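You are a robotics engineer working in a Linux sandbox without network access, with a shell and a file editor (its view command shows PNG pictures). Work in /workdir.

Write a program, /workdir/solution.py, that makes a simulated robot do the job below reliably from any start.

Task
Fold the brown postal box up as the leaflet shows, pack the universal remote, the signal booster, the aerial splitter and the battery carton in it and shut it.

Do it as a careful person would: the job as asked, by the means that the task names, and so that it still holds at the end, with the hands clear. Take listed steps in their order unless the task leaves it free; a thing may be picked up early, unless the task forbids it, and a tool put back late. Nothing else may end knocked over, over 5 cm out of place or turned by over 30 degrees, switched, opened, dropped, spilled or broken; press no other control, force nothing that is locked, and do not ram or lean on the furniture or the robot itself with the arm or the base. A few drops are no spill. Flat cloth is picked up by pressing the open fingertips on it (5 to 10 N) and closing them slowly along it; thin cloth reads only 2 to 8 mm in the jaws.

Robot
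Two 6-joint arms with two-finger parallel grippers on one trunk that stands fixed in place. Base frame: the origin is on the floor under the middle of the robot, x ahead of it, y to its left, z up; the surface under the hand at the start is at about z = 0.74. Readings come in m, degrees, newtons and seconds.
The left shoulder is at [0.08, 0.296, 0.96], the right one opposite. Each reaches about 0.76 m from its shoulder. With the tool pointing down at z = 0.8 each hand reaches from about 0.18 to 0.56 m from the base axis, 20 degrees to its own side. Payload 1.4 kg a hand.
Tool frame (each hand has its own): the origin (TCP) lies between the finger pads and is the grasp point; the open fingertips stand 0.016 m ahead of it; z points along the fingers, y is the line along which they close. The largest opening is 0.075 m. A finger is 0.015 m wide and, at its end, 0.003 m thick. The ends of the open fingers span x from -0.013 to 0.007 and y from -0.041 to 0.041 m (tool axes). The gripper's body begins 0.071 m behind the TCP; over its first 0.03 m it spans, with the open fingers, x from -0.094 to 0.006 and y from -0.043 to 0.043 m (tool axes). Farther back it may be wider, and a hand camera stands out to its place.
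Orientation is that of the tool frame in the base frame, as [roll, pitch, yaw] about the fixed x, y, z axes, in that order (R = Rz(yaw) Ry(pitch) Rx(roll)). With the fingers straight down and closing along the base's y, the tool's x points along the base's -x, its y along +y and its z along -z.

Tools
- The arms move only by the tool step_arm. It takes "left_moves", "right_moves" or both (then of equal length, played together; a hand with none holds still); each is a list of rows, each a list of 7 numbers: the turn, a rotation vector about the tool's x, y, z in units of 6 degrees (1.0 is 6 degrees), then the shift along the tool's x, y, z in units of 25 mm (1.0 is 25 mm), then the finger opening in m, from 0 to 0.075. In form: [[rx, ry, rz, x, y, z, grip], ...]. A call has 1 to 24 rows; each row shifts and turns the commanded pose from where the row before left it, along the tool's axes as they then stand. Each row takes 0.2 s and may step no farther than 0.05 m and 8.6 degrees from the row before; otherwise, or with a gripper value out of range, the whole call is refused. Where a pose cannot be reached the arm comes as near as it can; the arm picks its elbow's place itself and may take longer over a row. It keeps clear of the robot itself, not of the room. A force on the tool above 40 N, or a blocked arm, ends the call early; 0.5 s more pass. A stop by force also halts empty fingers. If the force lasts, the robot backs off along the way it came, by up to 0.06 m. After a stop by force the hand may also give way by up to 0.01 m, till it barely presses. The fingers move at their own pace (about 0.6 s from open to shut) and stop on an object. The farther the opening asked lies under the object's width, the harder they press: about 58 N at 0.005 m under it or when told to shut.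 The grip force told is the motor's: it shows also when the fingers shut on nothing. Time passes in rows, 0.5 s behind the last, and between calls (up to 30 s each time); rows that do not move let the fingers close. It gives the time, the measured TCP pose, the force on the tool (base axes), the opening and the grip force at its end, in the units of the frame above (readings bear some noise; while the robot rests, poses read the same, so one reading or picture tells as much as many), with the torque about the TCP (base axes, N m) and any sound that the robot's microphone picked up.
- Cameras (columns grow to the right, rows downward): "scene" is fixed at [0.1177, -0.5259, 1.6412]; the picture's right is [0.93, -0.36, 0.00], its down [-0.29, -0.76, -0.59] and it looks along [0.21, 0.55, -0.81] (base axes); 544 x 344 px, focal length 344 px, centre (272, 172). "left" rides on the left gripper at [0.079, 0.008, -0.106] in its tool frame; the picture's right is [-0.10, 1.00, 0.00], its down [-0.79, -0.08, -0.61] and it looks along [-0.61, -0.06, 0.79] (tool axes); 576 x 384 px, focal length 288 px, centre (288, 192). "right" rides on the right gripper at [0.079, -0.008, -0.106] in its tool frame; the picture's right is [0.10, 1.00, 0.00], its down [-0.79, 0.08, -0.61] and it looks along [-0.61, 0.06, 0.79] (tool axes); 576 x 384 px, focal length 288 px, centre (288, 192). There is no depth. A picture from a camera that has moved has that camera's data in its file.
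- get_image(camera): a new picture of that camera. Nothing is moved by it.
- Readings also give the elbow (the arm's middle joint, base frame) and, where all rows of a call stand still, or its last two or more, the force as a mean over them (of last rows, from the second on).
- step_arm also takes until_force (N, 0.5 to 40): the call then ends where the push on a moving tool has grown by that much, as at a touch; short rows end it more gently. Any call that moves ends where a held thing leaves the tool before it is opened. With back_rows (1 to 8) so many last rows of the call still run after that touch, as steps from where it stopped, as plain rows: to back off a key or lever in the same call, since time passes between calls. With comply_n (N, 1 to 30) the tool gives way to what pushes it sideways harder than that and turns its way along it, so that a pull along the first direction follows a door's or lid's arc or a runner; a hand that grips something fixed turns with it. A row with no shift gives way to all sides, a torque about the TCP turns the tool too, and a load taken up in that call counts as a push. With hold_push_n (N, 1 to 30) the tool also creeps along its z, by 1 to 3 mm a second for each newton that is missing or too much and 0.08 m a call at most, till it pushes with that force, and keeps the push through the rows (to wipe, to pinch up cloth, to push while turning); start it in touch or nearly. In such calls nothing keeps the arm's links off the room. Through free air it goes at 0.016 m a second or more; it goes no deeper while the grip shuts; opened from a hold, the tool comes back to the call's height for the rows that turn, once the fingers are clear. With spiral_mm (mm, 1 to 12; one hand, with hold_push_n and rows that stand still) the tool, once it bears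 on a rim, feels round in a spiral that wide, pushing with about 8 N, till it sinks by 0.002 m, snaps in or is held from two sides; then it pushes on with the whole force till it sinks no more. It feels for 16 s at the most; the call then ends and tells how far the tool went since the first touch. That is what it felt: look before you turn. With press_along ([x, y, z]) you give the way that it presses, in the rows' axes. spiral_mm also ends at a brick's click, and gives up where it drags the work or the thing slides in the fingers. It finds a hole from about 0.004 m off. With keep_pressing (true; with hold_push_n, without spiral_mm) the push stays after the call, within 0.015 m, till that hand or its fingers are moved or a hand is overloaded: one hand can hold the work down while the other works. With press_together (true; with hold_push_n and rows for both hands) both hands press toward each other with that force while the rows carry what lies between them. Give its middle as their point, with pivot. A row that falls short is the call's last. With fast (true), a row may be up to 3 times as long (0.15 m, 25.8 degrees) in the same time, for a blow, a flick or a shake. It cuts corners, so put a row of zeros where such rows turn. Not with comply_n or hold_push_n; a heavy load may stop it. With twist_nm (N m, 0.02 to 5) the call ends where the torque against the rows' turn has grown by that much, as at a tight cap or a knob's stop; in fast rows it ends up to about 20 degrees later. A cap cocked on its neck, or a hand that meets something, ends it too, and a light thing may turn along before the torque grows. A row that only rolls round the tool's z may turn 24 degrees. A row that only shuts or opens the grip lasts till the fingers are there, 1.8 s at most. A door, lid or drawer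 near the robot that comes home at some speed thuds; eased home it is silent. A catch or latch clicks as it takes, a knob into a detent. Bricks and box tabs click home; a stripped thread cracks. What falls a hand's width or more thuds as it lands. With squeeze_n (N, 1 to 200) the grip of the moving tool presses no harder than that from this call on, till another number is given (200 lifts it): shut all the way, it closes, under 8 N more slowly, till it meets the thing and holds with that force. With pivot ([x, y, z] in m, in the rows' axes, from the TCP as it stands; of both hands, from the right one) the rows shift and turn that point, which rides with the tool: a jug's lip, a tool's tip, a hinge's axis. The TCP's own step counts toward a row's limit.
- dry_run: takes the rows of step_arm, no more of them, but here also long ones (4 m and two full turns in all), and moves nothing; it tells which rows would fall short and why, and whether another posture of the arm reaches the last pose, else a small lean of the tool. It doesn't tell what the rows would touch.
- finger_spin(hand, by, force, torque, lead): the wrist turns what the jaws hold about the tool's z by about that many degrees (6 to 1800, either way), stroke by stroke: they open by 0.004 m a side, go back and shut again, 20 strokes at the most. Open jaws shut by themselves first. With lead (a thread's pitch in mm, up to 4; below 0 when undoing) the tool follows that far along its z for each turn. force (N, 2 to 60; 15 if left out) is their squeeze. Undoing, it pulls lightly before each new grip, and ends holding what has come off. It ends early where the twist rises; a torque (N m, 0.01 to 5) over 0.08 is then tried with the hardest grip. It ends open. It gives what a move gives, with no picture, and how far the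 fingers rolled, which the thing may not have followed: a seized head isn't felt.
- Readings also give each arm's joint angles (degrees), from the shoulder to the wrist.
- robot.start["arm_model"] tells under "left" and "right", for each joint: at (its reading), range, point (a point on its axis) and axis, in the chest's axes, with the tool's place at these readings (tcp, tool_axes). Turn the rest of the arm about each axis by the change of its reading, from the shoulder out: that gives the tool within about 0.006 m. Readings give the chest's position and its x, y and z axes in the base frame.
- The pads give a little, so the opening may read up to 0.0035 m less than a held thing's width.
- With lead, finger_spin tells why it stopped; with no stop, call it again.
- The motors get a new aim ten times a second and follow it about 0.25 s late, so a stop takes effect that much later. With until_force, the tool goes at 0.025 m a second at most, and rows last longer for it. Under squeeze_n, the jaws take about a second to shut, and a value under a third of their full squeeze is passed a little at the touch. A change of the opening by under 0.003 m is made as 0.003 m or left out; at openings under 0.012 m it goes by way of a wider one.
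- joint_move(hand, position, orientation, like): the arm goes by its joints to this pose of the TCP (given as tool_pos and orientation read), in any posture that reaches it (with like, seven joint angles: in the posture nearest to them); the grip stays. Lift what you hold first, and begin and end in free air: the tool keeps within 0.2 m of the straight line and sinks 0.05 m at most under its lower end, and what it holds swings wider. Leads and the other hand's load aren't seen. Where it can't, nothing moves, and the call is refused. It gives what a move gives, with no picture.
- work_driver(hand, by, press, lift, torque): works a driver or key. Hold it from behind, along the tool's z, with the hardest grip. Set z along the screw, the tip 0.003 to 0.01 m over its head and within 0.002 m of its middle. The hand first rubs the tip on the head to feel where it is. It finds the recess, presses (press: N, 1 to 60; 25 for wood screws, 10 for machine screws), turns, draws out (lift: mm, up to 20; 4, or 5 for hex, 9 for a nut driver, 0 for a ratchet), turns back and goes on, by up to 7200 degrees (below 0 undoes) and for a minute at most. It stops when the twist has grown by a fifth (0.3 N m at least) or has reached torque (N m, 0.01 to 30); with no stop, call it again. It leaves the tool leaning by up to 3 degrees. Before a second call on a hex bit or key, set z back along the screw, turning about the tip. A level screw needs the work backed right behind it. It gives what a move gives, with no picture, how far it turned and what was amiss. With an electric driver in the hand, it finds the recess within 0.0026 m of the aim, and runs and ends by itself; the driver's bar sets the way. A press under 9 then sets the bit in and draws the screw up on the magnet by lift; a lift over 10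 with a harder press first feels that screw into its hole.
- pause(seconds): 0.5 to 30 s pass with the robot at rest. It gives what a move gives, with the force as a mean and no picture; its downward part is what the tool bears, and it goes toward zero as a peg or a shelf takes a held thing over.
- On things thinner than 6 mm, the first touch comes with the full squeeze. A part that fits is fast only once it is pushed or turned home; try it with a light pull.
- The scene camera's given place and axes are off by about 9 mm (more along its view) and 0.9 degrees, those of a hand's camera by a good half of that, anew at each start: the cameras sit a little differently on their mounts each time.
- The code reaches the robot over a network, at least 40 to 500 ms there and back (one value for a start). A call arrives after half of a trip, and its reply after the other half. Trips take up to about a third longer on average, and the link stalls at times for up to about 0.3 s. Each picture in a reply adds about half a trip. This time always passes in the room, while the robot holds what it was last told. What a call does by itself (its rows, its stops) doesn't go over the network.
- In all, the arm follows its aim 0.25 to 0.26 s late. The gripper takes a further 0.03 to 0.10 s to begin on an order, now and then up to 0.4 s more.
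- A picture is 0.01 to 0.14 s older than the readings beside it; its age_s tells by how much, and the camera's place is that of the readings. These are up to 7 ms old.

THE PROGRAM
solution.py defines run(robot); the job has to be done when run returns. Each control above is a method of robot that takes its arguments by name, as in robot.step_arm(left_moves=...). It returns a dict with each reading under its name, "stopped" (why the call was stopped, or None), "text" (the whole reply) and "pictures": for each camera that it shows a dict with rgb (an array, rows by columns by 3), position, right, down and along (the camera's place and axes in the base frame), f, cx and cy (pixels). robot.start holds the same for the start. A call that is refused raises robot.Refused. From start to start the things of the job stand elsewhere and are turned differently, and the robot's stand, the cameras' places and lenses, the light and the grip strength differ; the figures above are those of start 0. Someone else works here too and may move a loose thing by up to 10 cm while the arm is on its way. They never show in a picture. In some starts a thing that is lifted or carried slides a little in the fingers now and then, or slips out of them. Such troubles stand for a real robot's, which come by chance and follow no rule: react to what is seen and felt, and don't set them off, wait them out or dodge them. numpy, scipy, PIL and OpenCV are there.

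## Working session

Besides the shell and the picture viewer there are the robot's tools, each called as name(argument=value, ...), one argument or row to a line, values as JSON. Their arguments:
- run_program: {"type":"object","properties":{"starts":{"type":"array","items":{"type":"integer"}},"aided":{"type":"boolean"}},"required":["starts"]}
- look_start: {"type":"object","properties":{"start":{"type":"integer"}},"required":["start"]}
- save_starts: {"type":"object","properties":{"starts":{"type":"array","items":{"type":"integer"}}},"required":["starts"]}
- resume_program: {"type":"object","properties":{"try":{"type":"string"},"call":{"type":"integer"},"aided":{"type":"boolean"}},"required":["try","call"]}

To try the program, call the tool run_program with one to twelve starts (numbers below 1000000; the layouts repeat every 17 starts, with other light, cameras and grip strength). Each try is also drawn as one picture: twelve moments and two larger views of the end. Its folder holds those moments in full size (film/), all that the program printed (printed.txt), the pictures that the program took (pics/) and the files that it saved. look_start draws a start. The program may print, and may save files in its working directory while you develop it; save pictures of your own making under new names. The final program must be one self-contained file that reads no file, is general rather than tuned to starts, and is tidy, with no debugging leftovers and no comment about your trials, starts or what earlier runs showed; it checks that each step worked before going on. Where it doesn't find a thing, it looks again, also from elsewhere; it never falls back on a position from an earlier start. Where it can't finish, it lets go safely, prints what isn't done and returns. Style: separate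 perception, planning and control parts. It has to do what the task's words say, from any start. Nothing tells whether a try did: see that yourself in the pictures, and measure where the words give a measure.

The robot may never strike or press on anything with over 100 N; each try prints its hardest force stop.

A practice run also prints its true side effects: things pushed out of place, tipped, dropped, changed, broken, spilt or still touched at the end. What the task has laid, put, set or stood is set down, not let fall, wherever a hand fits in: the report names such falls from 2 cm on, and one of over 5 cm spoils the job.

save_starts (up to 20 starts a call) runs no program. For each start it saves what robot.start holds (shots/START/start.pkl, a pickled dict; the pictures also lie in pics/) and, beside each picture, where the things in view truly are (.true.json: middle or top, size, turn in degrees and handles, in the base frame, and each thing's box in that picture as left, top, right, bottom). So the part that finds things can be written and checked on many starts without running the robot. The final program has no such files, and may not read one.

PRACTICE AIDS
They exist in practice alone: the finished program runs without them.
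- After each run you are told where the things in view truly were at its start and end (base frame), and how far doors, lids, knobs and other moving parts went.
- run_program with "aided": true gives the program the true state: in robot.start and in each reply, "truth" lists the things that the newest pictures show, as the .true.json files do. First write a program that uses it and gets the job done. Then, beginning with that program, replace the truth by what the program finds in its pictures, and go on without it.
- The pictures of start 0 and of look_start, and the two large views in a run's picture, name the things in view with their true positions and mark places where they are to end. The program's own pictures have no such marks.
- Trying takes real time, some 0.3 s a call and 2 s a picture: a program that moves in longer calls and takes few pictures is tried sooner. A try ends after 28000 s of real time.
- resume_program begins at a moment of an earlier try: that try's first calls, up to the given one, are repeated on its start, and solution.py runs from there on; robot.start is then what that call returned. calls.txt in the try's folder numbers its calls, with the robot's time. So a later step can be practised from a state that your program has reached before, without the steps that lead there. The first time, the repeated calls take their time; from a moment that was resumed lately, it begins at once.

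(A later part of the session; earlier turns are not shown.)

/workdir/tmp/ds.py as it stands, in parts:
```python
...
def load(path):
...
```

```bash
cd /workdir && cat src/control.py src/planning.py
```

```text
from perception import *

# ======================================================================================================================
# Control
# ======================================================================================================================


class Trouble(Exception):
    """A step has not worked out."""


class Aim:
    """A wanted tool pose in the base frame, with the opening and the force that a point of the tool is to exert."""

    def __init__(self, T, grip=None, force=(0, 0, 0), point=TIP):
        self.T, self.grip, self.force, self.point = T, grip, np.array(force, float), point


class Arm:
    """One arm's readings, its calibration, and the pose that it was last told."""

    def __init__(self, name, start):
        self.name = name
        self.update(start)
        self.commanded, self.grip = self.read, OPEN
        self.given_mount = self.mount = inv(self.read) @ Shot(name, start['pictures'][name]).camera
        self.offsets, self.gains, self.hidden = np.zeros(6), np.ones(3), None
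        self.shift, self.twist = vec(), np.eye(3)

    def update(self, reading):
        own = {key[len(self.name) + 1:]: value for key, value in reading.items() if key.startswith(self.name)}
        self.read = pose(own['tool_pos'], Rotation.from_euler('xyz', own['orientation'], degrees=True).as_matrix())
        self.joints = inverse(self.name, self.read)
        if self.joints is None:
            self.joints = np.delete(own['joint angles'], 2)
        self.opening, self.force = own['opening'], np.array(own.get('mean force', own['wrist_force']))

    def modelled(self, joints):
        return forward(self.name, joints + self.offsets + sag(self.name, joints))

    def pose(self):
        """Where the tool truly is: by the calibration, and by what the last look has added to it."""
        T = self.modelled(self.joints)
        return pose(T[:3, 3] + self.shift, self.twist @ T[:3, :3])

    def command(self, aim):
        """The pose to command so that the soft joints put the tool at the aim and exert its force there."""
        T = pose(aim.T[:3, 3] - self.shift, self.twist.T @ aim.T[:3, :3])
        q = inverse(self.name, T)
        if q is None:
            raise Trouble(f'the {self.name} arm cannot reach {T[:3, 3].round(2)}')
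        torque = jacobian(self.name, q).T @ np.r_[aim.force, np.cross(T[:3, :3] @ aim.point, aim.force)]
        return forward(self.name, q - self.offsets - sag(self.name, q) + np.degrees(torque / JOINT_STIFFNESS))

    def track(self, aims, step, by_joints):
        """The rows' poses and openings that lead through the aims."""
        rows, last, grip = [], self.commanded, self.grip
        for aim in aims if isinstance(aims, list) else [aims]:
            T, before, grip = self.command(aim), grip, grip if aim.grip is None else aim.grip
            a, b = inverse(self.name, last), inverse(self.name, T)
            if b is None:
                raise Trouble(f'the {self.name} arm cannot reach {T[:3, 3].round(2)}')
            for count in range(1, 200):
                shares = np.arange(count + 1) / count
                way = [forward(self.name, a + t * (b - a)) if by_joints and a is not None else blend(last, T, t)
                       for t in shares]
                if all(distance <= step and angle <= 8 for distance, angle in map(gap, way, way[1:])):
                    break
            rows += [(P, before + t * (grip - before) if grip else 0) for P, t in zip(way[1:], shares[1:])]
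            last = T
        return rows

    def row(self, T, grip):
        """The step_arm row toward a pose."""
        distance, angle = gap(self.commanded, T)
        T = blend(self.commanded, T, 1 / max(1, distance / 0.049, angle / 8.5))
        D = inv(self.commanded) @ T
        self.commanded, self.grip = T, float(np.clip(grip, 0, OPEN))
        return [*(log_rot(D[:3, :3]) / 6).tolist(), *(D[:3, 3] / 0.025).tolist(), self.grip]


class Rig:
    """The robot: moves both arms and takes pictures."""

    def __init__(self, robot):
        self.robot = robot
        self.arms = {name: Arm(name, robot.start) for name in SIDE}
        self.clicks = 0

    def note(self, reading):
        self.clicks += reading['text'].count('click')
        for arm in self.arms.values():
            arm.update(reading)
        return reading

    def play(self, tracks, **options):
        """Plays {arm: [(pose, opening), ...]}, a row for each. Returns whether a held thing left the fingers."""
        count = max(len(track) for track in tracks.values())
        tracks = {arm: track + track[-1:] * (count - len(track)) for arm, track in tracks.items()}
        done, slipped = 0, False
        while done < count:
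            rows = {arm.name + '_moves': [arm.row(*row) for row in track[done:done + 24]] for arm, track in tracks.items()}
            reading = self.note(self.robot.step_arm(**rows, **options))
            stopped = reading['stopped'] or ('a pose is out of reach' if 'out of reach' in reading['text'] else None)
            if not stopped:
                done += 24
                continue
            for arm in self.arms.values():      # a stop leaves both arms where they are, so both are led on again
                tracks.setdefault(arm, [(arm.commanded, arm.grip)] * count)
                arm.commanded = arm.read
            if 'held thing' not in stopped:
                raise Trouble(stopped)
            if self.carrying:
                raise Trouble(f'the {self.carrying} slipped out of the fingers')
            row = re.search(r'row (\d+)', stopped)
            done = min(done + max(1, int(row.group(1)) - 1 if row else 1), count - 1)

    carrying = None

    def move(self, plans, step=0.03, rest=0, by_joints=False, **options):
        """Leads each arm through its aims, at most `step` a row, and stays for `rest` rows."""
        tracks = {arm: arm.track(aims, step, by_joints) for arm, aims in plans.items()}
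        self.play({arm: rows + rows[-1:] * rest for arm, rows in tracks.items()}, **options)

    def travel(self, plans, rest=0):
        """A longer move through free air."""
        for arm in plans:
            arm.shift, arm.twist = vec(), np.eye(3)
        self.move(plans, step=0.045, rest=rest, by_joints=True)

    def rise(self, *arms, height=0.11):
        poses = {arm: arm.pose() for arm in arms}
        self.move({arm: Aim(shifted(T, vec(z=max(0, TABLE + height - T[2, 3])))) for arm, T in poses.items()})

    def wait(self, seconds):
        self.note(self.robot.pause(seconds=seconds))

    def shoot(self, arm):
        shot = Shot(arm.name, self.robot.get_image(camera=arm.name)['pictures'][arm.name], arm.given_mount)
        if shot.joints is None:
            shot.joints = arm.joints
        arm.joints = shot.joints
        return self.located(shot)

    def located(self, shot):
        """The shot with its camera's pose and colours by the calibration."""
        arm = self.arms[shot.name]
        shot.camera, shot.gains = arm.modelled(shot.joints) @ arm.mount, arm.gains
        return shot


class Workplace(Rig):
    """The robot with what it knows of the table, the box and the things."""

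    def __init__(self, robot):
        super().__init__(robot)
        self.box = self.front_hand = self.lid_hand = self.edge = self.leaflet = None
        self.folds, self.doubts = dict(FLAT), dict(FLAT)
        self.places, self.packed = {}, []

    def expect(self, angles, doubt):
        self.folds.update(angles)
        self.doubts.update(dict.fromkeys(angles, doubt))

    def aim(self, place, R, point=TIP, grip=None, force=(0, 0, 0)):
        """Puts a point of the tool at a place of the box frame (mm), with the tool's axes R in that frame."""
        handed = np.array([1, np.linalg.det(self.box).round(), 1])
        return Aim(self.box @ pose(np.asarray(place) * MM - R @ point, R * handed), grip, self.box[:3, :3] @ force,
                   point * handed)

    def look(self, arm, guesses=({},), slide=(0.003, 1.0)):
        """Brings the box's place, its folds and the arm's pose up to date by a picture from that hand."""
        shot = self.shoot(arm)
        fit = max((OutlineFit(shot, shot.camera, self.box, {**self.folds, **guess}, self.doubts, slide, (0.0015, 0.4),
                              (20, 10, 5, 3)) for guess in guesses), key=lambda fit: fit.merit)
        self.fit = fit
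        if fit.against > max(15, 0.6 * fit.support):
            raise Trouble('the box is not where, or not as, it was last seen')
        if fit.support >= 12:
            seen, modelled = fit.camera @ inv(arm.mount), shot.camera @ inv(arm.mount)
            arm.shift, arm.twist = seen[:3, 3] - modelled[:3, 3], seen[:3, :3] @ modelled[:3, :3].T
            self.box, self.folds = fit.box, fit.folds
            self.doubts = {name: doubt and max(doubt, 1.5) for name, doubt in fit.doubts.items()}
        return shot
from control import *

# ======================================================================================================================
# Planning
# ======================================================================================================================

# ---- How the fingers meet the card -----------------------------------------------------------------------------------

def tool(x, toward=None, tilt=0.0):
    """Fingers down with the tool's x along x, then tilted so that they point that much toward a level direction."""
    R = np.c_[x, np.cross(-EZ, x), -EZ]
    return R if toward is None else rot(np.cross(-EZ, unit(toward)), tilt) @ R


def gaze(x, y, z, facing=0.0, tilt=0.0, lean=0.0):
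    """A tool pose whose camera looks toward a heading."""
    ahead = rot(EZ, facing)[:, 0]
    return pose([x, y, z], rot(ahead, lean) @ tool(-ahead, ahead, tilt))


def pad(R, facing, opening=OPEN):
    """The end of the finger whose pad faces that way, in the tool frame."""
    return vec(0, -np.sign(R[:, 1] @ facing) * opening / 2, TIP[2])


def finger_surface():
    """Points on the pad and the back of the finger on the +y side, with the jaws shut."""
    points = []
    for up in np.arange(0, 62, 2.0):
        thickness = np.interp(up, [0, 16, 36, 61], [3, 5, 11, 25])
        for x in np.linspace(-6 - up, 6.5, 7 + int(up / 2)):
            points += [(x, 0, 16 - up), (x, np.interp(x, [-6 - up, -6], [3, thickness]), 16 - up)]
    return np.array(points) * MM


FINGER = finger_surface()


def against(name, folds, spot, R, point):
    """Where a finger's end is when the finger touches a panel's outer face near a spot, and the face's inward normal."""
    T = panel_poses(folds)[name]
    finger = np.vstack([FINGER * [1, side, 1] - TIP for side in ([np.sign(point[1])] if point[1] else [1, -1])])
    surface = finger @ (T[:3, :3].T @ R).T + vec(*spot) * MM
    depth = surface[within(PANELS[name][3], surface[:, :2]), 2].max()
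    return apply(T, vec(*spot) * MM - depth * EZ) / MM, T[:3, 2]
```

```bash
cd /workdir && cat src/folding.py
```

```text
from planning import *

# ======================================================================================================================
# Steps: folding the box
# ======================================================================================================================


def stand_by(w, *arms):
    """Takes the hands up and to their own sides."""
    w.rise(*arms)
    w.travel({arm: Aim(gaze(0.30, 0.33 * SIDE[arm.name], 0.93)) for arm in arms})


class Hold:
    """A shut hand that presses the box down at a spot while the other one works."""

    def __init__(self, w, arm, spot, tilt=32, push=20):
        self.w, self.arm, self.spot, self.push = w, arm, spot, push
        self.R = tool(EX, EY if arm is w.front_hand else -EY, tilt)

    def at(self, height, push=0.0):
        return self.w.aim(self.spot + vec(z=height), self.R, grip=0, force=vec(z=-push))

    def __enter__(self):
        self.w.travel({self.arm: self.at(75)})
        self.w.move({self.arm: self.at(12)})
        self.w.move({self.arm: [self.at(3), self.at(3, self.push)]}, step=0.006)
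        return self

    def __exit__(self, trouble, *_):
        if trouble is None:
            self.w.move({self.arm: [self.at(3), self.at(12)]}, step=0.01)
            self.w.move({self.arm: self.at(90)})


def slide_box(w, goal):
    """Slides the box over the table under one fingertip of each hand."""
    spots = {w.front_hand: (vec(20, -110, 3), tool(EX, EY, 20)), w.lid_hand: (vec(20, 190, 3), tool(EX, -EY, 20))}

    def aims(frame, height=0, push=0.0, ahead=None):
        result = {}
        for arm, (spot, R) in spots.items():
            place = apply(frame, (spot + vec(z=height)) * MM)
            drag = 0 if ahead is None else 0.3 * unit(apply(ahead, spot * MM) - place + 1e-9)
            result[arm] = w.aim(apply(inv(w.box), place) / MM, w.box[:3, :3].T @ goal[:3, :3] @ R, grip=0)
            result[arm].force = push * (drag - EZ)
        return result

    def through(*stages):
        return {arm: [stage[arm] for stage in stages] for arm in spots}

    w.travel(aims(w.box, 75), rest=2)
    w.look(w.lid_hand)
    start, (distance, angle) = w.box, gap(w.box, goal)
    shares = np.linspace(0, 1, int(max(distance / 0.012, angle / 3)) + 2)[1:]
    w.move(aims(start, 9))
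    w.move(through(aims(start), aims(start, push=14)), step=0.006)
    way = through(*[aims(blend(start, goal, t), 0, 14, blend(start, goal, t + 0.01)) for t in shares])
    w.move(way, step=0.015, rest=1)
    last = {arm: way[arm][-1] for arm in spots}
    for arm, aim in last.items():
        aim.T[:2, 3] += (apply(goal, spots[arm][0] * MM) - apply(arm.pose(), TIP))[:2]
    w.move(last, rest=1)
    w.move(through(aims(goal, push=14), aims(goal), aims(goal, 9)), step=0.01)
    w.move(aims(goal, 140), rest=2)
    w.box = goal
    w.look(w.lid_hand, slide=(0.008, 2.0))


def bring_box(w, goal):
    for _ in range(4):
        distance, angle = gap(w.box, goal)
        if distance < 0.01 and angle < 3.5:
            return
        slide_box(w, goal)
    raise Trouble('the box does not slide to its place')


def lift_edge(w, arm, edge, inward, along, top=24, push=29):
    """Gives a flat panel a first bend: one finger pins the card down while the other pinches its edge and rolls it up."""
    def at(roll, opening, grip, force, z=3, inset=72):
        R = tool(along, -inward, roll)
        return w.aim(edge + inward * inset + vec(z=z), R, pad(R, -inward, (opening + 3) * MM), grip * MM, vec(z=-force))

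    w.travel({arm: at(-3, 75, 75, 0, 75, 74)})
    for z in (16, 10):
        w.move({arm: at(-3, 75, 75, 0, z, 74)}, rest=2)
        w.look(arm)
    w.move({arm: [at(-3, 75, 75, 0, inset=74), at(-4, 75, 75, push, inset=74)]}, step=0.004)
    rows = [(-3.4, 73, 72), (-2.8, 71, 69), (-2.2, 70, 66), (-1.6, 70, 63), (-1, 70, 60), (0, 70, 57), (2, 70, 0), (5, 69, 0)]
    rows += [(roll, 69 - roll ** 2 / 150, 0) for roll in np.linspace(5, top, int(top / 4.5))[1:]]
    w.move({arm: [at(*row, push) for row in rows]}, squeeze_n=15)
    caught = arm.opening > 0.057
    w.move({arm: [at(top, 70, 75, push / 2, 3, 70), at(top, 75, 75, 0, 3, 70), at(top - 5, 75, 75, 0, 12, 68),
                  at(0, 75, 75, 0, 30, 66)]}, rest=1, squeeze_n=200)
    return caught


class Panel:
    """A side, a wing or the flap: a panel that is raised by a finger's pad and bent well past its angle."""

    def __init__(self, w, name, arm, hinge, inward, depth, along):
        self.w, self.name, self.arm, self.hinge, self.inward, self.depth, self.along = w, name, arm, hinge, inward, depth, along
        self.R = tool(along, inward, 8) if name == 'flap' else tool(along, 8 * inward - 15 * along, 17)
        self.point = pad(self.R, inward)

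    def start(self):
        """The first bend, unless the panel has it already."""
        w, edge = self.w, self.hinge - self.inward * self.depth - self.along * (0 if self.name == 'flap' else 7)
        for attempt in range(4):
            if w.folds[self.name] > 5:
                return
            caught = lift_edge(w, self.arm, edge, self.inward, self.along, push=29 + attempt)
            w.expect({self.name: 10 if caught else 0}, 3)
            w.look(self.arm)
        raise Trouble(f'the edge of the {self.name} does not come up')

    def beside(self, angle, overlap, back=0.0, push=0.0):
        """The pad on the panel's edge, its end reaching `overlap` below it."""
        c, s = cos_sin(angle)
        place = self.hinge - self.inward * (self.depth * c + 1.5 * s + back) + vec(z=1.5 + max(self.depth * s - overlap, 0.5))
        return self.w.aim(place, self.R, self.point, OPEN, self.inward * push)

    def on(self, angle, push=0.0, back=0.0):
        """The finger on the panel's outer face."""
        spot = (self.hinge - self.inward * (self.depth - 11))[:2]
        place, normal = against(self.name, {**self.w.folds, self.name: angle}, spot, self.R, self.point)
        return self.w.aim(place - back * normal, self.R, self.point, OPEN, normal * push)

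    def ready(self):
        if self.w.folds[self.name] < 45:
            self.w.move({self.arm: self.beside(self.w.folds[self.name], -15, 9)})

    def bend(self, angle, push, rest):
        """Raises the panel, bends it to that angle for `rest` rows and lets it spring back."""
        w, arm, start = self.w, self.arm, self.w.folds[self.name]
        if start < 70:
            w.move({arm: [self.beside(start, -15, 9), self.beside(start, 0, 9)]}, rest=2)
            w.look(arm)
            start = w.folds[self.name]
            overlap = min(14, self.depth * cos_sin(start)[1] - 1)
            way = [self.beside(start, overlap, 6), self.beside(start, overlap, 0, 4)]
            way += [self.beside(a, np.interp(a, [start, start + 40], [overlap, 14]), 0, 4) for a in np.arange(start + 7, 80, 9)]
        else:
            w.move({arm: self.beside(start - 10, -20, 10)})
            way = [self.beside(start - 10, 14, 10)]
        way += [self.on(a, np.interp(a, [90, 135, max(angle, 136)], [4, 6, push])) for a in np.linspace(90, angle, 8)]
        w.move({arm: way}, step=0.012, rest=rest)
        w.move({arm: [self.on(a, 0, 3) for a in np.arange(angle - 10, 85, -15)] + [self.on(78, 0, 8)]}, step=0.015)

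    def measure(self, expected):
        """The panel's angle, from where its top edge stands out against the table."""
        w = self.w
        w.move({self.arm: [self.beside(78, -45, 8),
                           w.aim(self.hinge + self.inward * 45 + self.along * 10 + vec(z=100), tool(self.along))]}, rest=2)
        w.expect({self.name: expected}, 8)
        w.look(self.arm, [{self.name: angle} for angle in (expected, 60, 30, 8)], slide=(0.002, 0.7))
        return w.folds[self.name]


def raise_side(w, s):
    side = Panel(w, named('side', s), w.front_hand, vec(s * 101.5, -25), vec(-s), 49.3, -EY)
    w.travel({w.lid_hand: w.aim(vec(20, 150, 110), tool(EX, -EY, 32), grip=0)})
    side.start()
    side.ready()
    with Hold(w, w.lid_hand, vec(10, 55)):
        for angle, push, rest in ((156, 20, 14), (160, 25, 20), (163, 28, 24)):
            side.bend(angle, push, rest)
            w.expect({named('front ear', s): -28, named('back ear', s): -28}, 8)
            if side.measure(87) > 82:
                return
    raise Trouble(f'the {side.name} does not stay up')


def fold_ear(w, arm, s, end, top=160):
    """Sweeps an ear round into the box with the outer finger's pad."""
    name = named('front ear' if end < 0 else 'back ear', s)

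    def at(angle, up=0.0, push=0.0, opening=None):
        R = rot(EY, s * np.interp(angle, [50, 150], [5, -14])) @ tool(end * EY, -end * EY, 38)
        opening = opening or np.interp(angle, [-30, 10, 70, 110], [0.065, 0.04, 0.03, 0.014])
        point = pad(R, vec(-s), opening)
        place, normal = against(name, {**w.folds, name: angle}, (s * 116, end * 122), R, point)
        return w.aim(place + vec(z=up), R, point, opening, normal * push)

    w.travel({arm: at(-55, 60)}, rest=2)
    w.look(arm)
    angles = np.r_[np.arange(-40, 100, 14), np.linspace(100, top, 6)]
    w.move({arm: [at(-55)] + [at(a, push=np.interp(a, [-40, 0, 160], [0, 1.5, 3])) for a in angles]}, step=0.015, rest=3)
    w.move({arm: [at(top - back, up, 0, 0.014) for back, up in ((15, 5), (35, 12), (55, 25), (65, 70))]}, step=0.02, rest=2)
    w.expect({name: 86}, 3)
    w.expect({named('side', s): w.folds[named('side', s)] - 4}, 5)
    w.look(arm, [{name: 86}, {name: 10}, {name: -28}])
    if w.folds[name] < 60:
        raise Trouble(f'the {name} has not gone in')


def square_side(w, arm, s):
    """Nudges a side, which the ears have drawn outward, upright again."""
    R = tool(EY, -EY, 30)

    def at(x, z, push=0.0):
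        return w.aim(vec(s * x, 25, z), R, pad(R, vec(-s), 0.04), 0.04, vec(-s * push))

    w.move({arm: [at(122, 85), at(122, 33)]})
    w.move({arm: [at(108, 33), at(101, 33, 3)]}, step=0.008, rest=3)
    w.move({arm: [at(118, 33), at(118, 85)]})
    w.expect({named('side', s): 88}, 4)


def fold_ears(w):
    for end, worker, holder, spot in ((-1, w.front_hand, w.lid_hand, vec(20, 60)), (1, w.lid_hand, w.front_hand, vec(22, -32))):
        todo = [s for s in (-1, 1) if w.folds[named('front ear' if end < 0 else 'back ear', s)] < 60]
        if todo:
            w.travel({worker: w.aim(vec(0, end * 170, 120), tool(end * EY, -end * EY, 20))})
            with Hold(w, holder, spot):
                for s in todo:
                    fold_ear(w, worker, s, end)
                w.rise(worker)


def square_sides(w):
    arm = w.lid_hand
    view = w.aim(vec(0, 90, 170), tool(EY), grip=OPEN)
    w.travel({arm: view})
    with Hold(w, w.front_hand, vec(22, -30)):
        todo = (1, -1)
        for _ in range(3):
            for s in todo:
                square_side(w, arm, s)
            w.travel({arm: view}, rest=2)
            w.look(arm)
            todo = [s for s in (1, -1) if w.folds[named('side', s)] < 84]
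            if not todo:
                return
    raise Trouble('the sides lean outward')


def at_front(w, y, z, tilt, opening, force=(0, 0, 0), grip=None):
    """The front hand with the end of its inner finger at y, z."""
    R = tool(EX, EY, tilt)
    return w.aim(vec(12, y, z), R, pad(R, -EY, opening * MM), opening * MM if grip is None else grip, force)


def roll_front(w, arm):
    """Scoops the front wall up and rolls its upper part over the ears."""
    def rising(angle):
        c, s = cos_sin(angle)
        return at_front(w, -81.7 - 80 * c - 5 * s, 1.5 + 80 * s - 5 * c, np.interp(angle, [30, 90], [SCOOP, 15]), 0, vec(0, s, c) * 2.5)

    def rolling(angle, opening):
        (c, s), off = cos_sin(angle), np.interp(angle, [0, 90], [5, 1.5])
        return at_front(w, -79 + 32 * s - off * c, 53 + 32 * c + off * s, 10, opening,
                        vec(0, c, -s) * np.interp(angle, [0, 40], [3, 5]))

    w.move({arm: [at_front(w, -205, 30, SCOOP, 0), at_front(w, -200, 8, SCOOP, 0)]}, rest=2)
    w.look(arm)
    w.move({arm: [at_front(w, y, 2, SCOOP, 0) for y in (-195, -175)] + [rising(a) for a in range(10, 91, 10)]}, step=0.015, rest=1)
    w.move({arm: [rolling(*row) for row in ((15, 0), (30, 20), (45, 35), (60, 45), (75, 50), (85, 52))]}, step=0.01, rest=1)


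SCOOP = 45


def lock_front(w, arm):
    """Folds the inner wall down, clamps the double wall and presses its tabs into their slots."""
    def at(*row, **more):
        return at_front(w, *row, **more)

    w.move({arm: [at(-46, 50, 6, 41, (0, 0, -5)), at(-46, 40, 3, 39, (0, 0, -5))]}, step=0.004, rest=1)
    if arm.force[2] > 25:
        raise Trouble('the inner wall is caught on an ear')
    w.move({arm: [at(-46, 25, 0, 38, (0, 0, -4)), at(-47, 10, 0, 36, (0, 0, -2))]}, step=0.005, rest=2)
    w.move({arm: [at(-55, 10, 0, 28), at(-61, 10, 0, 22)]}, step=0.003, rest=2)
    w.clicks = 0
    w.move({arm: at(-73.4, 11, 0, 9.8, grip=0)}, step=0.003, rest=5)
    for z, squeeze in ((10, 20), (8, 12), (7, 7)):
        w.move({arm: at(-73.4, z, 0, 9.8, grip=0)}, step=0.002, rest=6, squeeze_n=squeeze)
    w.move({arm: [at(-73.4, 11, 0, 9.8), at(-68, 12, 0, 22), at(-68, 62, 0, 22)]}, rest=1, squeeze_n=200)
    w.move({arm: [at(-76, 62, 0, 0), at(-76, 54, 0, 0), at(-76, 52, 0, 0, (0, 0, -12))]}, step=0.005, rest=2)
    w.move({arm: at(-76, 52, 0, 0, (0, 0, -28))}, step=0.004, rest=3)
    w.move({arm: [at(-76, 54, 0, 0), at(-76, 100, 0, 0)]})


def fold_front(w):
    arm = w.front_hand
    w.travel({w.lid_hand: w.aim(vec(20, 150, 110), tool(EX, -EY, 32), grip=0)})
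    for attempt in range(5):
        if w.folds['inner'] + w.folds['rim'] > 6:
            break
        if attempt == 4:
            raise Trouble('the edge of the front wall does not come up')
        caught = lift_edge(w, arm, vec(18, -185.3), EY, EX, top=33, push=29 + attempt)
        w.expect({'inner': 12 if caught else 0, 'rim': 3 if caught else 0}, 3)
        w.look(arm)
    with Hold(w, w.lid_hand, vec(20, 15)):
        roll_front(w, arm)
        w.expect({'front': 90, 'rim': 90, 'inner': 90}, 2)
        lock_front(w, arm)
        w.expect({'side+': 90, 'side-': 90, 'front ear+': 90, 'front ear-': 90}, 2)
    if w.clicks < 2:
        raise Trouble('the tabs of the front wall have not clicked')


def fold_lid_panel(w, panel, attempts, expected, least):
    w.travel({w.front_hand: w.aim(vec(15, 60, 130), tool(EX, EY, 32), grip=0)})
    panel.start()
    panel.ready()
    with Hold(w, w.front_hand, vec(15, 150)):
        for attempt in attempts:
            panel.bend(*attempt)
            if panel.measure(expected) > least:
                return
    raise Trouble(f'the {panel.name} does not stay up')


def fold_wing(w, s):
    wing = Panel(w, named('wing', s), w.lid_hand, vec(s * 96.8, 238), vec(-s), 41.6, EY)
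    fold_lid_panel(w, wing, ((165, 11, 10), (168, 14, 18), (172, 18, 24)), 95, 91)


def fold_flap(w):
    """The flap is left short of square: it then presses on the front wall from inside and keeps the lid shut."""
    flap = Panel(w, 'flap', w.lid_hand, vec(15, 283.5), -EY, 41.5, EX)
    fold_lid_panel(w, flap, ((128, 6, 6), (134, 6, 8), (142, 7, 10)), 68, 60)


# ======================================================================================================================
# Steps: shutting the lid
# ======================================================================================================================

def swing_lid(w, arm):
    """Swings the lid up by a wing and back, which leaves it far enough off the table for a finger to get under it."""
    def at(angle, grip, up=0):
        back = np.interp(angle, [0, 20, 50, 90], [0, 13, 32, 54])
        wing = panel_poses({**w.folds, 'back': back, 'lid': angle - back})['wing+']
        return w.aim(apply(wing, vec(116, 228, 1.5) * MM) / MM + vec(z=up), tool(EY, -EY, 34 - angle), grip=grip)

    w.travel({arm: at(0, 0.04, 50)}, rest=2)
    w.look(arm)
    w.move({arm: [at(0, 0.04), at(0, 0)]}, rest=4)
    w.move({arm: [at(a, 0) for a in np.linspace(6, 52, 8)]}, step=0.025, rest=3)
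    w.move({arm: [at(a, 0) for a in np.linspace(52, 20, 5)] + [at(20, 0.04)]}, step=0.025, rest=3)
    w.move({arm: at(20, 0.04, 60)}, rest=1)
    w.expect({'back': 13, 'lid': 7}, 4)
    w.expect({'wing+': w.folds['wing+'] - 3}, 4)


def sweep_lid(w, arm):
    """Gets under the lid and sweeps it over: the back wall comes upright and the lid hangs over the box."""
    R = tool(EX, -EY, 45)

    def under(back, lid, spot):
        place, normal = against('lid', {**w.folds, 'back': back, 'lid': lid}, (0, spot), R, TIP)
        return w.aim(place, R, grip=0, force=normal)

    w.travel({arm: w.aim(vec(0, 305, 110), R, grip=0)})
    rows = [(13, 7, 262), (22, 13, 262), (32, 18, 262), (43, 24, 260), (56, 28, 255), (68, 28, 235), (78, 30, 215),
            (85, 37, 212), (88, 47, 212), (88, 58, 212)]
    w.move({arm: [w.aim(vec(0, 300, 8), R), w.aim(vec(0, 275, 6), R)] + [under(*row) for row in rows]}, step=0.025, rest=1)
    w.expect({'back': 89}, 2)
    w.expect({'lid': 55}, 5)


def astride(w, lid, flap, lever=28, push=(0, 0), up=0.0):
    """One finger's end on the lid and the other's on the flap, for these fold angles."""
    poses = panel_poses({**w.folds, 'back': 88.5, 'lid': lid, 'flap': flap})
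    upper, lower = (apply(poses[name], vec(0, y) * MM) / MM + vec(z=up) for name, y in (('lid', 263.5), ('flap', 283.5 + lever)))
    span = upper - lower
    return w.aim(upper - span / 2, tool(EX, EY, heading(span[1:])), grip=np.linalg.norm(span) * MM, force=(0, push[0], -push[1]))


def shut_lid(w):
    front, back = w.front_hand, w.lid_hand
    rim = Hold(w, front, vec(0, -79.5, 49), tilt=42, push=14)
    w.travel({front: rim.at(50)}, rest=2)
    w.look(front)
    rim.__enter__()
    swing_lid(w, back)
    sweep_lid(w, back)

    upright = tool(EX, EY, 25)
    w.move({front: [rim.at(3), w.aim(rim.spot + vec(0, -15, 12), rim.R), w.aim(vec(0, -125, 100), upright),
                    w.aim(vec(0, -110, 165), upright, grip=0.05)]}, step=0.025, rest=2)
    w.look(front)
    w.move({front: [astride(w, 55, 60, 38, up=25)] + [astride(w, lid, 60, 33, (0, 1)) for lid in (56, 61, 66)]}, step=0.01, rest=2)
    w.expect({'lid': 66}, 4)

    def behind(y, z, push=0.0):
        return w.aim(vec(0, y, z), tool(EX, -EY, 22), force=vec(z=-push))

    w.move({back: [Aim(shifted(back.pose(), w.box[:3, :3] @ vec(0, 0.08, 0.02))), behind(135, 70), behind(116, 22)]}, rest=2)
    w.look(back)
    w.move({back: [behind(95, 7), behind(80, 5), behind(80, 0), behind(80, 0, 20)]}, step=0.008, rest=1)

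    w.move({front: [astride(w, 66, flap, 28, (push, 1)) for flap, push in ((68, 0), (78, 1), (88, 2.5), (98, 4), (108, 5), (120, 6))]},
           step=0.006, rest=3)
    w.move({front: [astride(w, *row) for row in ((70, 120, 28, (6, 1.5)), (74, 118, 27, (6, 1.5)), (78, 116, 25, (6, 2)),
                                                 (80.5, 112, 21, (6, 3)), (83, 106, 16, (6, 4)))]}, step=0.008, rest=2)
    w.move({front: [astride(w, *row) for row in ((83.5, 75, 18, (2, 4)), (84, 45, 26, (0, 4)), (85, 20, 36, (0, 4)))]},
           step=0.008, rest=2)
    w.move({front: [astride(w, lid, 20, 38, (0, 4)) for lid in (88, 92)]}, step=0.006, rest=4)
    w.move({front: [astride(w, 92, 20, 38, up=up) for up in (5, 30, 90)]}, step=0.015)
    w.move({back: [behind(80, 0), behind(100, 12), behind(150, 110)]}, step=0.02)
    w.expect({'back': 88, 'lid': 92, 'flap': 88}, 3)
```

```bash
cd /workdir && cat dev/survey.py; cat solution.py; cat tmp/ds.py tmp/t1.py tmp/rehearse.py tmp/mont.py tmp/crop.py; cat dev/dbg.py
```

```text
from ops import *
def gaze(p,heading,tilt=0,lean=0):
    h=rot(EZ,heading)[:,0]
    return pose(p,rot(h,lean)@tool(-h,h,tilt))
def wide(hand):
    s=SIDE[hand]
    return [gaze([0.27,0.36*s,1.0],30*s,-7),gaze([0.28,0.27*s,1.0],-50*s,-7)]
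def close(hand,c):
    s=SIDE[hand]; out=[]
    for dx,dy,dz,h,t,l in ((-.06,.10,.12,-75,10,0),(-.08,.13,.10,0,0,-35),(-.08,.03,.20,-15,0,0),(-.11,0,.08,0,-8,0),(-.04,-.03,.10,-10,15,-30),(-.04,-.03,.09,55,15,0),(-.07,.05,.10,0,5,20)):
        out.append(gaze([np.clip(c[0]+dx,0.28,0.345),np.clip(c[1]*s+dy,-0.03,0.3)*s,0.74+dz],h*s,t,l*s))
    return out
import sys; sys.path.insert(0,'/workdir/dev')
from survey import *
def run(robot):
    w=Rig(robot); L=[]
    def snap(cam,tag):
        p=w.picture(cam); L.append(dict(cam=cam,tag=tag,pic=p,reading={k:v for k,v in w.shot.items() if k not in('pictures','truth')},truth=w.shot.get('truth')))
    arms=list(w.arms.values())
    for k in range(2):
        w.move({a:Aim(wide(a.name)[k],OPEN) for a in arms},by_joints=True,step=0.045,rest=3)
        if k==0: snap('scene','scene')
        for a in arms: snap(a.name,'wide')
    t=[t for e in L for t in e['truth'] if t['name']=='brown postal box'][0]
    c=np.array(t['centre'])+rot(EZ,t['yaw'])@[0,.07,0]
    for a,b in (arms,arms[::-1]):
        w.move({b:Aim(wide(b.name)[0])},by_joints=True,step=0.045)
        for T in close(a.name,c):
            if margin(a.name,T)<3: continue
            w.move({a:Aim(T)},by_joints=True,step=0.045,rest=3); snap(a.name,'close')
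    w.move({a:Aim(wide(a.name)[0]) for a in arms},by_joints=True,step=0.045)
    for a in arms:
        s=SIDE[a.name]
        for T in (gaze([0.30,0.33*s,0.93],0,0),gaze([0.30,0.30*s,0.90],-25*s,25)):
            w.move({a:Aim(T)},by_joints=True,step=0.045,rest=3); snap(a.name,'far')
        w.move({a:Aim(wide(a.name)[0])},by_joints=True,step=0.045)
    pickle.dump(L,open('log.pkl','wb'))
import sys; sys.path.insert(0,'/workdir/src')
from perception import *
import pickle, time, re
np.set_printoptions(precision=1,suppress=True,linewidth=200)
def readpose(r,h): return pose(r[h+'_tool_pos'],Rotation.from_euler('xyz',r[h+'_orientation'],degrees=True).as_matrix())
def load(path):
    L=pickle.load(open(path,'rb')); shots=[]; T={}
    st=pickle.load(open('/workdir/shots/%s/start.pkl'%re.search(r'start(\d+)',path).group(1),'rb'))
    M={h:inv(readpose(st,h))@Shot(h,st['pictures'][h]).camera for h in SIDE}
    for e in L:
        sh=Shot(e['cam'],e['pic'],M.get(e['cam'])); sh.tag=e.get('tag'); shots.append(sh)
        for t in e['truth'] or []: T[t['name']]=t
    return shots,T
from ds import *
out={}
for s in range(9):
    shots,T=load(f'/workdir/runs/041_start{s}/log.pkl'); t=T['brown postal box']
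    t0=time.time()
    box,score=find_blank(shots[:5]); t1=time.time()
    for c in ('left','right','scene'):
        own=[x for x in shots if x.name==c]; g=white_balance(own)
        for x in own: x.gains=g
    use=[x for x in shots if x.name!='scene']
    B,arms=calibrate(use,box); fits,C,fr,x=calibrate.debug
    print(s,'%.2f'%score,'coarse',(box[:2,3]-t['centre'][:2])/MM,'%.1f'%wrap(heading(box[:,1])-90-t['yaw']),'fine',(B[:2,3]-t['centre'][:2])/MM,'%.1f'%wrap(heading(B[:,1])-90-t['yaw']),'t %.1f %.1f'%(t1-t0,time.time()-t1),'fing',fr)
    for h,e in zip(SIDE,x[3:].reshape(2,12)*CALIBRATION_SPREAD): print('    ',h,e[:6],e[6:9]/MM,e[9:])
    print('     tipres',np.array([np.linalg.norm(apply(f.camera@inv(arms[u.name][1]),TIP)-apply(c@inv(arms[u.name][1]),TIP))/MM for f,c,u in zip(fits,C,use)]))
    for u in use: u.camera=forward(u.name,u.joints+sag(u.name,u.joints)+arms[u.name][0])@arms[u.name][1]
    out[s]=(shots,T,B,arms)
pickle.dump(out,open('/workdir/tmp/cal.pkl','wb'))
from ds import *
from folding import *
import folding
st=pickle.load(open('/workdir/shots/0/start.pkl','rb'))
class R0: start=st
class Mock(Workplace):
    def play(s,tracks,**o):
        for arm,tr in tracks.items():
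            for T,g in tr: s.rec.append((arm.name,inv(s.ref)@T))
            arm.commanded=arm.read=tr[-1][0]; arm.grip=tr[-1][1]; arm.joints=inverse(arm.name,arm.read); arm.opening=0.062; arm.force=vec()
        s.clicks=2
    def look(s,*a,**k): pass
    def travel(s,plans,rest=0):
        s.play({a:[(a.command(p),a.grip if p.grip is None else p.grip)] for a,p in plans.items()})
def record():
    w=Mock(R0); w.box=w.ref=box_frame(0.37,0.06,-90); w.front_hand,w.lid_hand=w.arms['left'],w.arms['right']; out={}
    for n,f in (('far',lambda:raise_side(w,-1)),('near',lambda:raise_side(w,1)),('ears',lambda:fold_ears(w)),('sq',lambda:square_sides(w)),('front',lambda:fold_front(w)),('w+',lambda:fold_wing(w,1)),('w-',lambda:fold_wing(w,-1)),('flap',lambda:fold_flap(w)),('shut',lambda:shut_lid(w))):
        w.rec=[]; f(); out[n]=w.rec
    return out
if __name__=='__main__':
    out=record(); pickle.dump(out,open('rec.pkl','wb'))
    xs=np.arange(.30,.461,.02); ys=np.arange(-.08,.17,.04)
    print('x',xs*100)
    for n,rec in out.items():
        print(n,len(rec))
        for y in ys:
            row=[]
            for x in xs:
                B=box_frame(x,y,-90); m=99;why=''
                for h,T in rec[::2]:
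                    q=inverse(h,B@T)
                    d=np.minimum(q-JOINT_LIMITS[:,0],JOINT_LIMITS[:,1]-q) if q is not None else np.full(6,-99)
                    if d.min()<m: m=d.min(); why=h[0]+str(d.argmin()+1)
                row.append('%3.0f%s'%(m,why))
            print('  y%5.2f'%y,*row)
from PIL import Image
import sys
def mont(files,cols,out,scale=1):
    ims=[Image.open(f).convert('RGB') for f in files]
    w=max(i.width for i in ims);h=max(i.height for i in ims)
    w=int(w*scale);h=int(h*scale)
    rows=(len(ims)+cols-1)//cols
    M=Image.new('RGB',(w*cols,h*rows))
    for k,i in enumerate(ims):
        M.paste(i.resize((int(i.width*scale),int(i.height*scale)),Image.LANCZOS),((k%cols)*w,(k//cols)*h))
    M.save(out)
if __name__=='__main__':
    mont(sys.argv[4:],int(sys.argv[1]),sys.argv[3],float(sys.argv[2]))
import sys
from PIL import Image
import numpy as np
# crop.py out cols scale gamma x0 y0 x1 y1 files
out,cols,sc,g=sys.argv[1],int(sys.argv[2]),float(sys.argv[3]),float(sys.argv[4]); b=tuple(map(int,sys.argv[5:9]))
ims=[]
for f in sys.argv[9:]:
    i=Image.open(f).convert('RGB').crop(b); i=i.resize((int(i.width*sc),int(i.height*sc)),Image.BICUBIC)
    ims.append(Image.fromarray((255*(np.asarray(i)/255)**g).astype('uint8')))
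w,h=ims[0].size; M=Image.new('RGB',(w*cols,h*((len(ims)+cols-1)//cols)))
for k,i in enumerate(ims): M.paste(i,((k%cols)*w,(k//cols)*h))
M.save(out)
import pickle
from kin import *
np.set_printoptions(precision=4,suppress=True,linewidth=200)
LOG=[]
def show(A,tag,hands=('left','right')):
    for h in hands:
        T=A.read(h); C=A.cmd[h]
        print(f"[{A.robot._n}] {tag} {h} t={A.reading['time']} p={T[:3,3]} err={np.round((T[:3,3]-C[:3,3])*1000,1)} aerr={np.round(np.degrees(logr(T[:3,:3]@C[:3,:3].T)),1)} F={A.force(h)} op={A.reading[h+'_opening']} stop={A.reading['stopped']}", A.reading.get('sound',''))
def snap(A,cam,tag=''):
    p=A.picture(cam)
    LOG.append(dict(n=A.robot._n,cam=cam,tag=tag,pic=p,reading={k:v for k,v in A.reading.items() if k!='pictures'},truth=A.last.get('truth')))
    pickle.dump(LOG,open('log.pkl','wb'))
    return p
def truth(A):
    return {t['name'].replace('brown postal box','').strip() or 'box':t for t in getattr(A,'last',A.robot.start).get('truth',[])}
def angles(A,tag=''):
    T=truth(A)
    b=T.get('box',{})
    print(f'[{A.robot._n}]',tag,'box',b.get('centre'),b.get('yaw'),b.get('tilt'),{k:t['now'] for k,t in T.items() if 'now' in t and abs(t['now'])>0.5})
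```

View /workdir/start0/pics/000_scene.png

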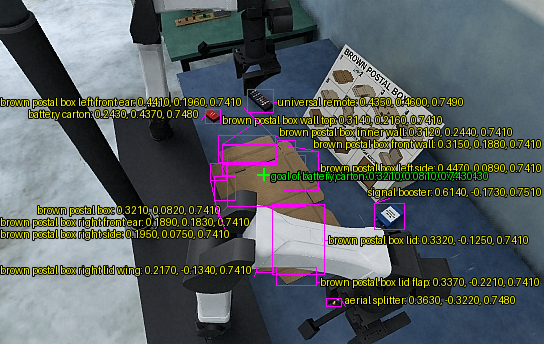

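```bash
cd /workdir && ls runs | tail -15; ls runs/041_start0; cat runs/040_start0/solution.py | head -60; ls shots/0 shots/0/pics; python3 -c "
import json,glob
for f in glob.glob('shots/0/pics/*scene*.true.json'): 
    for t in json.load(open(f)): print(t)
" | cut -c1-400 | head -30
```

```text
035_start0
036_start0
037_start0
038_start0
039_start0
040_start0
041_start0
041_start1
041_start2
041_start3
041_start4
041_start5
041_start6
041_start7
041_start8
calls.txt
film
film.png
log.pkl
pics
printed.txt
solution.py
import sys; sys.path.insert(0,'/workdir/dev')
from bench import *
from ops import *
def run(robot):
    w=Bench(robot,(39,270)); F,L=w.F,w.L
    def both(tag):
        w.tell(tag+' F%s'%F.force,F,pad(F.pose()[:3,:3],-EY,F.opening),LID[:3])
    RA=tool(vec(-w.far),-EY,22); q=vec(0,80,-3)
    w.move({F:[astride(w,l,a,(6,g),lever=b) for l,a,g,b in ((70,120,1.5,28),(74,118,1.5,27),(78,116,2,25),(80.5,112,3,21),(83,106,4,16))]},step=0.008,rest=2); both('down')
    w.move({F:[astride(w,l,a,(f,g),lever=b) for l,a,f,g,b in ((83.5,75,2,4,18),(84,45,0,4,26),(85,20,0,4,36))]},step=0.008,rest=2); both('out')
    w.move({F:[astride(w,l,20,(0,4),lever=38) for l in (88,92)]},step=0.006,rest=4); both('home')
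    w.move({F:[astride(w,92,20,up=u,lever=38) for u in (5,30,90)]},step=0.015,rest=2); both('off')
    unhold(w,L,q+vec(0,22),RA,120); both('off')
    robot.pause(seconds=30); both('off')
shots/0:
pics
start.pkl

shots/0/pics:
000_left.json
000_left.png
000_left.true.json
000_right.json
000_right.png
000_right.true.json
000_scene.json
000_scene.png
000_scene.true.json
time_s
things
```

```bash
cd /workdir/tmp && cat > lay.py <<'EOF'
from ds import *
import json,glob
def layout(s):
    T={}
    for f in glob.glob(f'/workdir/shots/{s}/pics/*.true.json'):
        for t in json.load(open(f))['things']: T[t['name']]=t
    if s<9:
        L=pickle.load(open(f'/workdir/runs/041_start{s}/log.pkl','rb'))
        for e in L:
            for t in e['truth'] or []:
                if t['name'] in T and np.linalg.norm(np.array(t['centre'])-T[t['name']]['centre'])>0.003: print('moved',s,t['name'])
                T[t['name']]=t
    return T
if __name__=='__main__':
  for s in range(17):
    T=layout(s)
    print(s,*['%s (%.3f,%.3f,%4.0f)'%(n.split()[-1][:4],*T[n]['centre'][:2],T[n]['yaw']) if n in T else n.split()[-1][:4]+' ?' for n in ['brown postal box']+list(THINGS)])
  print(T['universal remote']); print(T.keys())
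EOF
python3 lay.py
```

```text
Traceback (most recent call last):
  File "/workdir/tmp/lay.py", line 16, in <module>
    T=layout(s)
  File "/workdir/tmp/lay.py", line 11, in layout
    if t['name'] in T and np.linalg.norm(np.array(t['centre'])-T[t['name']]['centre'])>0.003: print('moved',s,t['name'])
                                                  ~^^^^^^^^^^
KeyError: 'centre'
```

```bash
cd /workdir/tmp && python3 -c "
import json
for t in json.load(open('/workdir/shots/0/pics/000_scene.true.json'))['things'][:30]: print(str(t)[:330])
" | head -24
```

```text
{'name': 'brown postal box', 'centre': [0.321, 0.082, 0.741], 'size': [0.203, 0.163, 0.003], 'yaw': -177.0, 'tilt': 0, 'foot_top_z': [0.74, 0.743], 'box': [227, 155, 305, 206]}
{'name': 'universal remote', 'centre': [0.435, 0.46, 0.749], 'size': [0.042, 0.14, 0.019], 'yaw': -163.0, 'tilt': 0, 'foot_top_z': [0.74, 0.759], 'box': [247, 89, 273, 112]}
{'name': 'brown postal box inside', 'top': [0.321, 0.081, 0.743], 'size': [0.176, 0.126], 'yaw': -177.0}
{'name': 'signal booster', 'centre': [0.614, -0.173, 0.751], 'size': [0.046, 0.083, 0.022], 'yaw': -76.0, 'tilt': 0, 'foot_top_z': [0.74, 0.762], 'box': [374, 203, 404, 229]}
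{'name': 'aerial splitter', 'centre': [0.363, -0.322, 0.748], 'size': [0.048, 0.046, 0.017], 'yaw': 140.0, 'tilt': 0, 'foot_top_z': [0.74, 0.757], 'box': [326, 298, 341, 306]}
{'name': 'battery carton', 'centre': [0.243, 0.437, 0.748], 'size': [0.031, 0.054, 0.016], 'yaw': -157.0, 'tilt': 0, 'foot_top_z': [0.74, 0.756], 'box': [205, 109, 220, 123]}
{'name': 'brown postal box inner wall', 'centre': [0.312, 0.244, 0.741], 'handles': [[0.311, 0.26, 0.741]], 'moves': 'turns', 'axis': [1.0, 0.05, 0.0], 'pivot': [0.313, 0.219, 0.741], 'now': -0.0, 'shut_open': [90.0, 0.0], 'box': [218, 135, 275, 162]}
{'name': 'brown postal box wall top', 'centre': [0.314, 0.216, 0.741], 'moves': 'turns', 'axis': [1.0, 0.05, 0.0], 'pivot': [0.314, 0.213, 0.741], 'now': -0.0, 'shut_open': [90.0, 0.0], 'box': [222, 144, 276, 164]}
{'name': 'brown postal box lid flap', 'centre': [0.337, -0.221, 0.741], 'handles': [[0.338, -0.234, 0.741]], 'moves': 'turns', 'axis': [-1.0, -0.05, 0.0], 'pivot': [0.336, -0.201, 0.741], 'now': 0.0, 'shut_open': [90.0, 0.0], 'box': [276, 267, 316, 285]}
{'name': 'brown postal box front wall', 'centre': [0.315, 0.188, 0.741], 'moves': 'turns', 'axis': [1.0, 0.05, 0.0], 'pivot': [0.316, 0.164, 0.741], 'now': -0.0, 'shut_open': [90.0, 0.0], 'box': [222, 145, 283, 175]}
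{'name': 'brown postal box left front ear', 'centre': [0.441, 0.196, 0.741], 'handles': [[0.43, 0.219, 0.741]], 'moves': 'turns', 'axis': [1.0, 0.05, 0.0], 'pivot': [0.443, 0.167, 0.741], 'now': -0.0, 'shut_open': [90.0, 0.0], 'box': [277, 140, 295, 155]}
{'name': 'brown postal box right front ear', 'centre': [0.189, 0.183, 0.741], 'handles': [[0.192, 0.206, 0.741]], 'moves': 'turns', 'axis': [1.0, 0.05, 0.0], 'pivot': [0.19, 0.153, 0.741], 'now': -0.0, 'shut_open': [90.0, 0.0], 'box': [210, 163, 226, 180]}
{'name': 'brown postal box left side', 'centre': [0.447, 0.089, 0.741], 'moves': 'turns', 'axis': [0.05, -1.0, 0.0], 'pivot': [0.422, 0.088, 0.741], 'now': 0.0, 'shut_open': [90.0, 0.0], 'box': [283, 151, 318, 190]}
{'name': 'brown postal box right side', 'centre': [0.195, 0.075, 0.741], 'moves': 'turns', 'axis': [-0.05, 1.0, 0.0], 'pivot': [0.219, 0.077, 0.741], 'now': 0.0, 'shut_open': [90.0, 0.0], 'box': [214, 176, 235, 200]}
{'name': 'brown postal box right lid wing', 'centre': [0.217, -0.134, 0.741], 'handles': [[0.203, -0.146, 0.741]], 'moves': 'turns', 'axis': [-0.05, 1.0, 0.0], 'pivot': [0.235, -0.13, 0.741], 'now': 0.0, 'shut_open': [90.0, 0.0], 'box': [256, 267, 273, 272]}
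{'name': 'brown postal box lid', 'centre': [0.332, -0.125, 0.741], 'moves': 'turns', 'axis': [-1.0, -0.05, 0.0], 'pivot': [0.328, -0.048, 0.741], 'now': 0.0, 'shut_open': [90.0, 0.0], 'box': [272, 204, 324, 274]}
```

```bash
cd /workdir/tmp && sed -i "s/if t\['name'\] in T and np/if 'centre' in t and t['name'] in T and np/" lay.py && sed -i '$d' lay.py && python3 lay.py
```

```text
0 box (0.321,0.082,-177) remo (0.435,0.460,-163) cart (0.243,0.437,-157) boos (0.614,-0.173, -76) spli (0.363,-0.322, 140)
1 box (0.376,0.072, 159) remo (0.280,0.308, 118) cart (0.478,0.362, -97) boos (0.454,-0.416,  97) spli (0.278,-0.353, 133)
2 box (0.494,-0.020, 163) remo (0.619,0.350,  53) cart (0.389,0.297,  36) boos (0.547,-0.428, -12) spli (0.775,-0.311,-102)
3 box (0.416,-0.015, 144) remo (0.456,0.324,  77) cart (0.327,0.412,-145) boos (0.535,-0.367,-104) spli (0.405,-0.430, 140)
4 box (0.480,0.056, 172) remo (0.419,0.320, 147) cart (0.384,0.442, -27) boos (0.597,-0.412, 109) spli (0.450,-0.407, 167)
5 box (0.462,0.125, 144) remo (0.465,0.396, -81) cart (0.631,0.327, -41) boos (0.347,-0.259,  83) spli (0.572,-0.388, -14)
6 box (0.461,0.094, 163) remo (0.282,0.493,-175) cart (0.551,0.384, 138) boos (0.400,-0.317, -91) spli (0.292,-0.272, -33)
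7 box (0.467,-0.047,-179) remo (0.653,0.247, -47) cart (0.398,0.268,  91) boos (0.535,-0.536,   4) spli (0.481,-0.442,  26)
8 box (0.484,-0.038, 166) remo (0.585,0.243,-122) cart (0.351,0.227,  82) boos (0.361,-0.453,  -3) spli (0.636,-0.262,-102)
9 box (0.499,0.039, 167) remo (0.713,0.330, 151) cart (0.468,0.328, -60) boos (0.583,-0.364,  38) spli (0.352,-0.393, 171)
10 box (0.477,0.044, -21) remo (0.414,0.371, 121) cart (0.512,0.483,-163) boos (0.530,-0.235, -69) spli (0.345,-0.188, -57)
11 box (0.387,-0.045, 169) remo (0.417,0.315,  64) cart (0.239,0.331,  75) boos (0.233,-0.449, -36) spli (0.513,-0.398,  40)
12 box (0.376,-0.057, 168) remo (0.489,0.348, -30) cart (0.216,0.128,   5) boos (0.447,-0.497, 140) spli (0.310,-0.442,  18)
13 box (0.487,0.007,-171) remo (0.593,0.290, 134) cart (0.455,0.290, -10) boos (0.435,-0.370,-108) spli (0.392,-0.464,  79)
14 box (0.422,-0.027, 158) remo (0.444,0.287,-119) cart (0.574,0.400,-130) boos (0.436,-0.390,   3) spli (0.388,-0.526, 155)
15 box (0.413,0.112, 155) remo (0.285,0.492,-180) cart (0.234,0.237, 162) boos (0.303,-0.401,  35) spli (0.413,-0.323, -12)
16 box (0.477,0.020,-155) remo (0.419,0.284, -83) cart (0.570,0.285, -81) boos (0.662,-0.392, 103) spli (0.515,-0.357,-169)
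```

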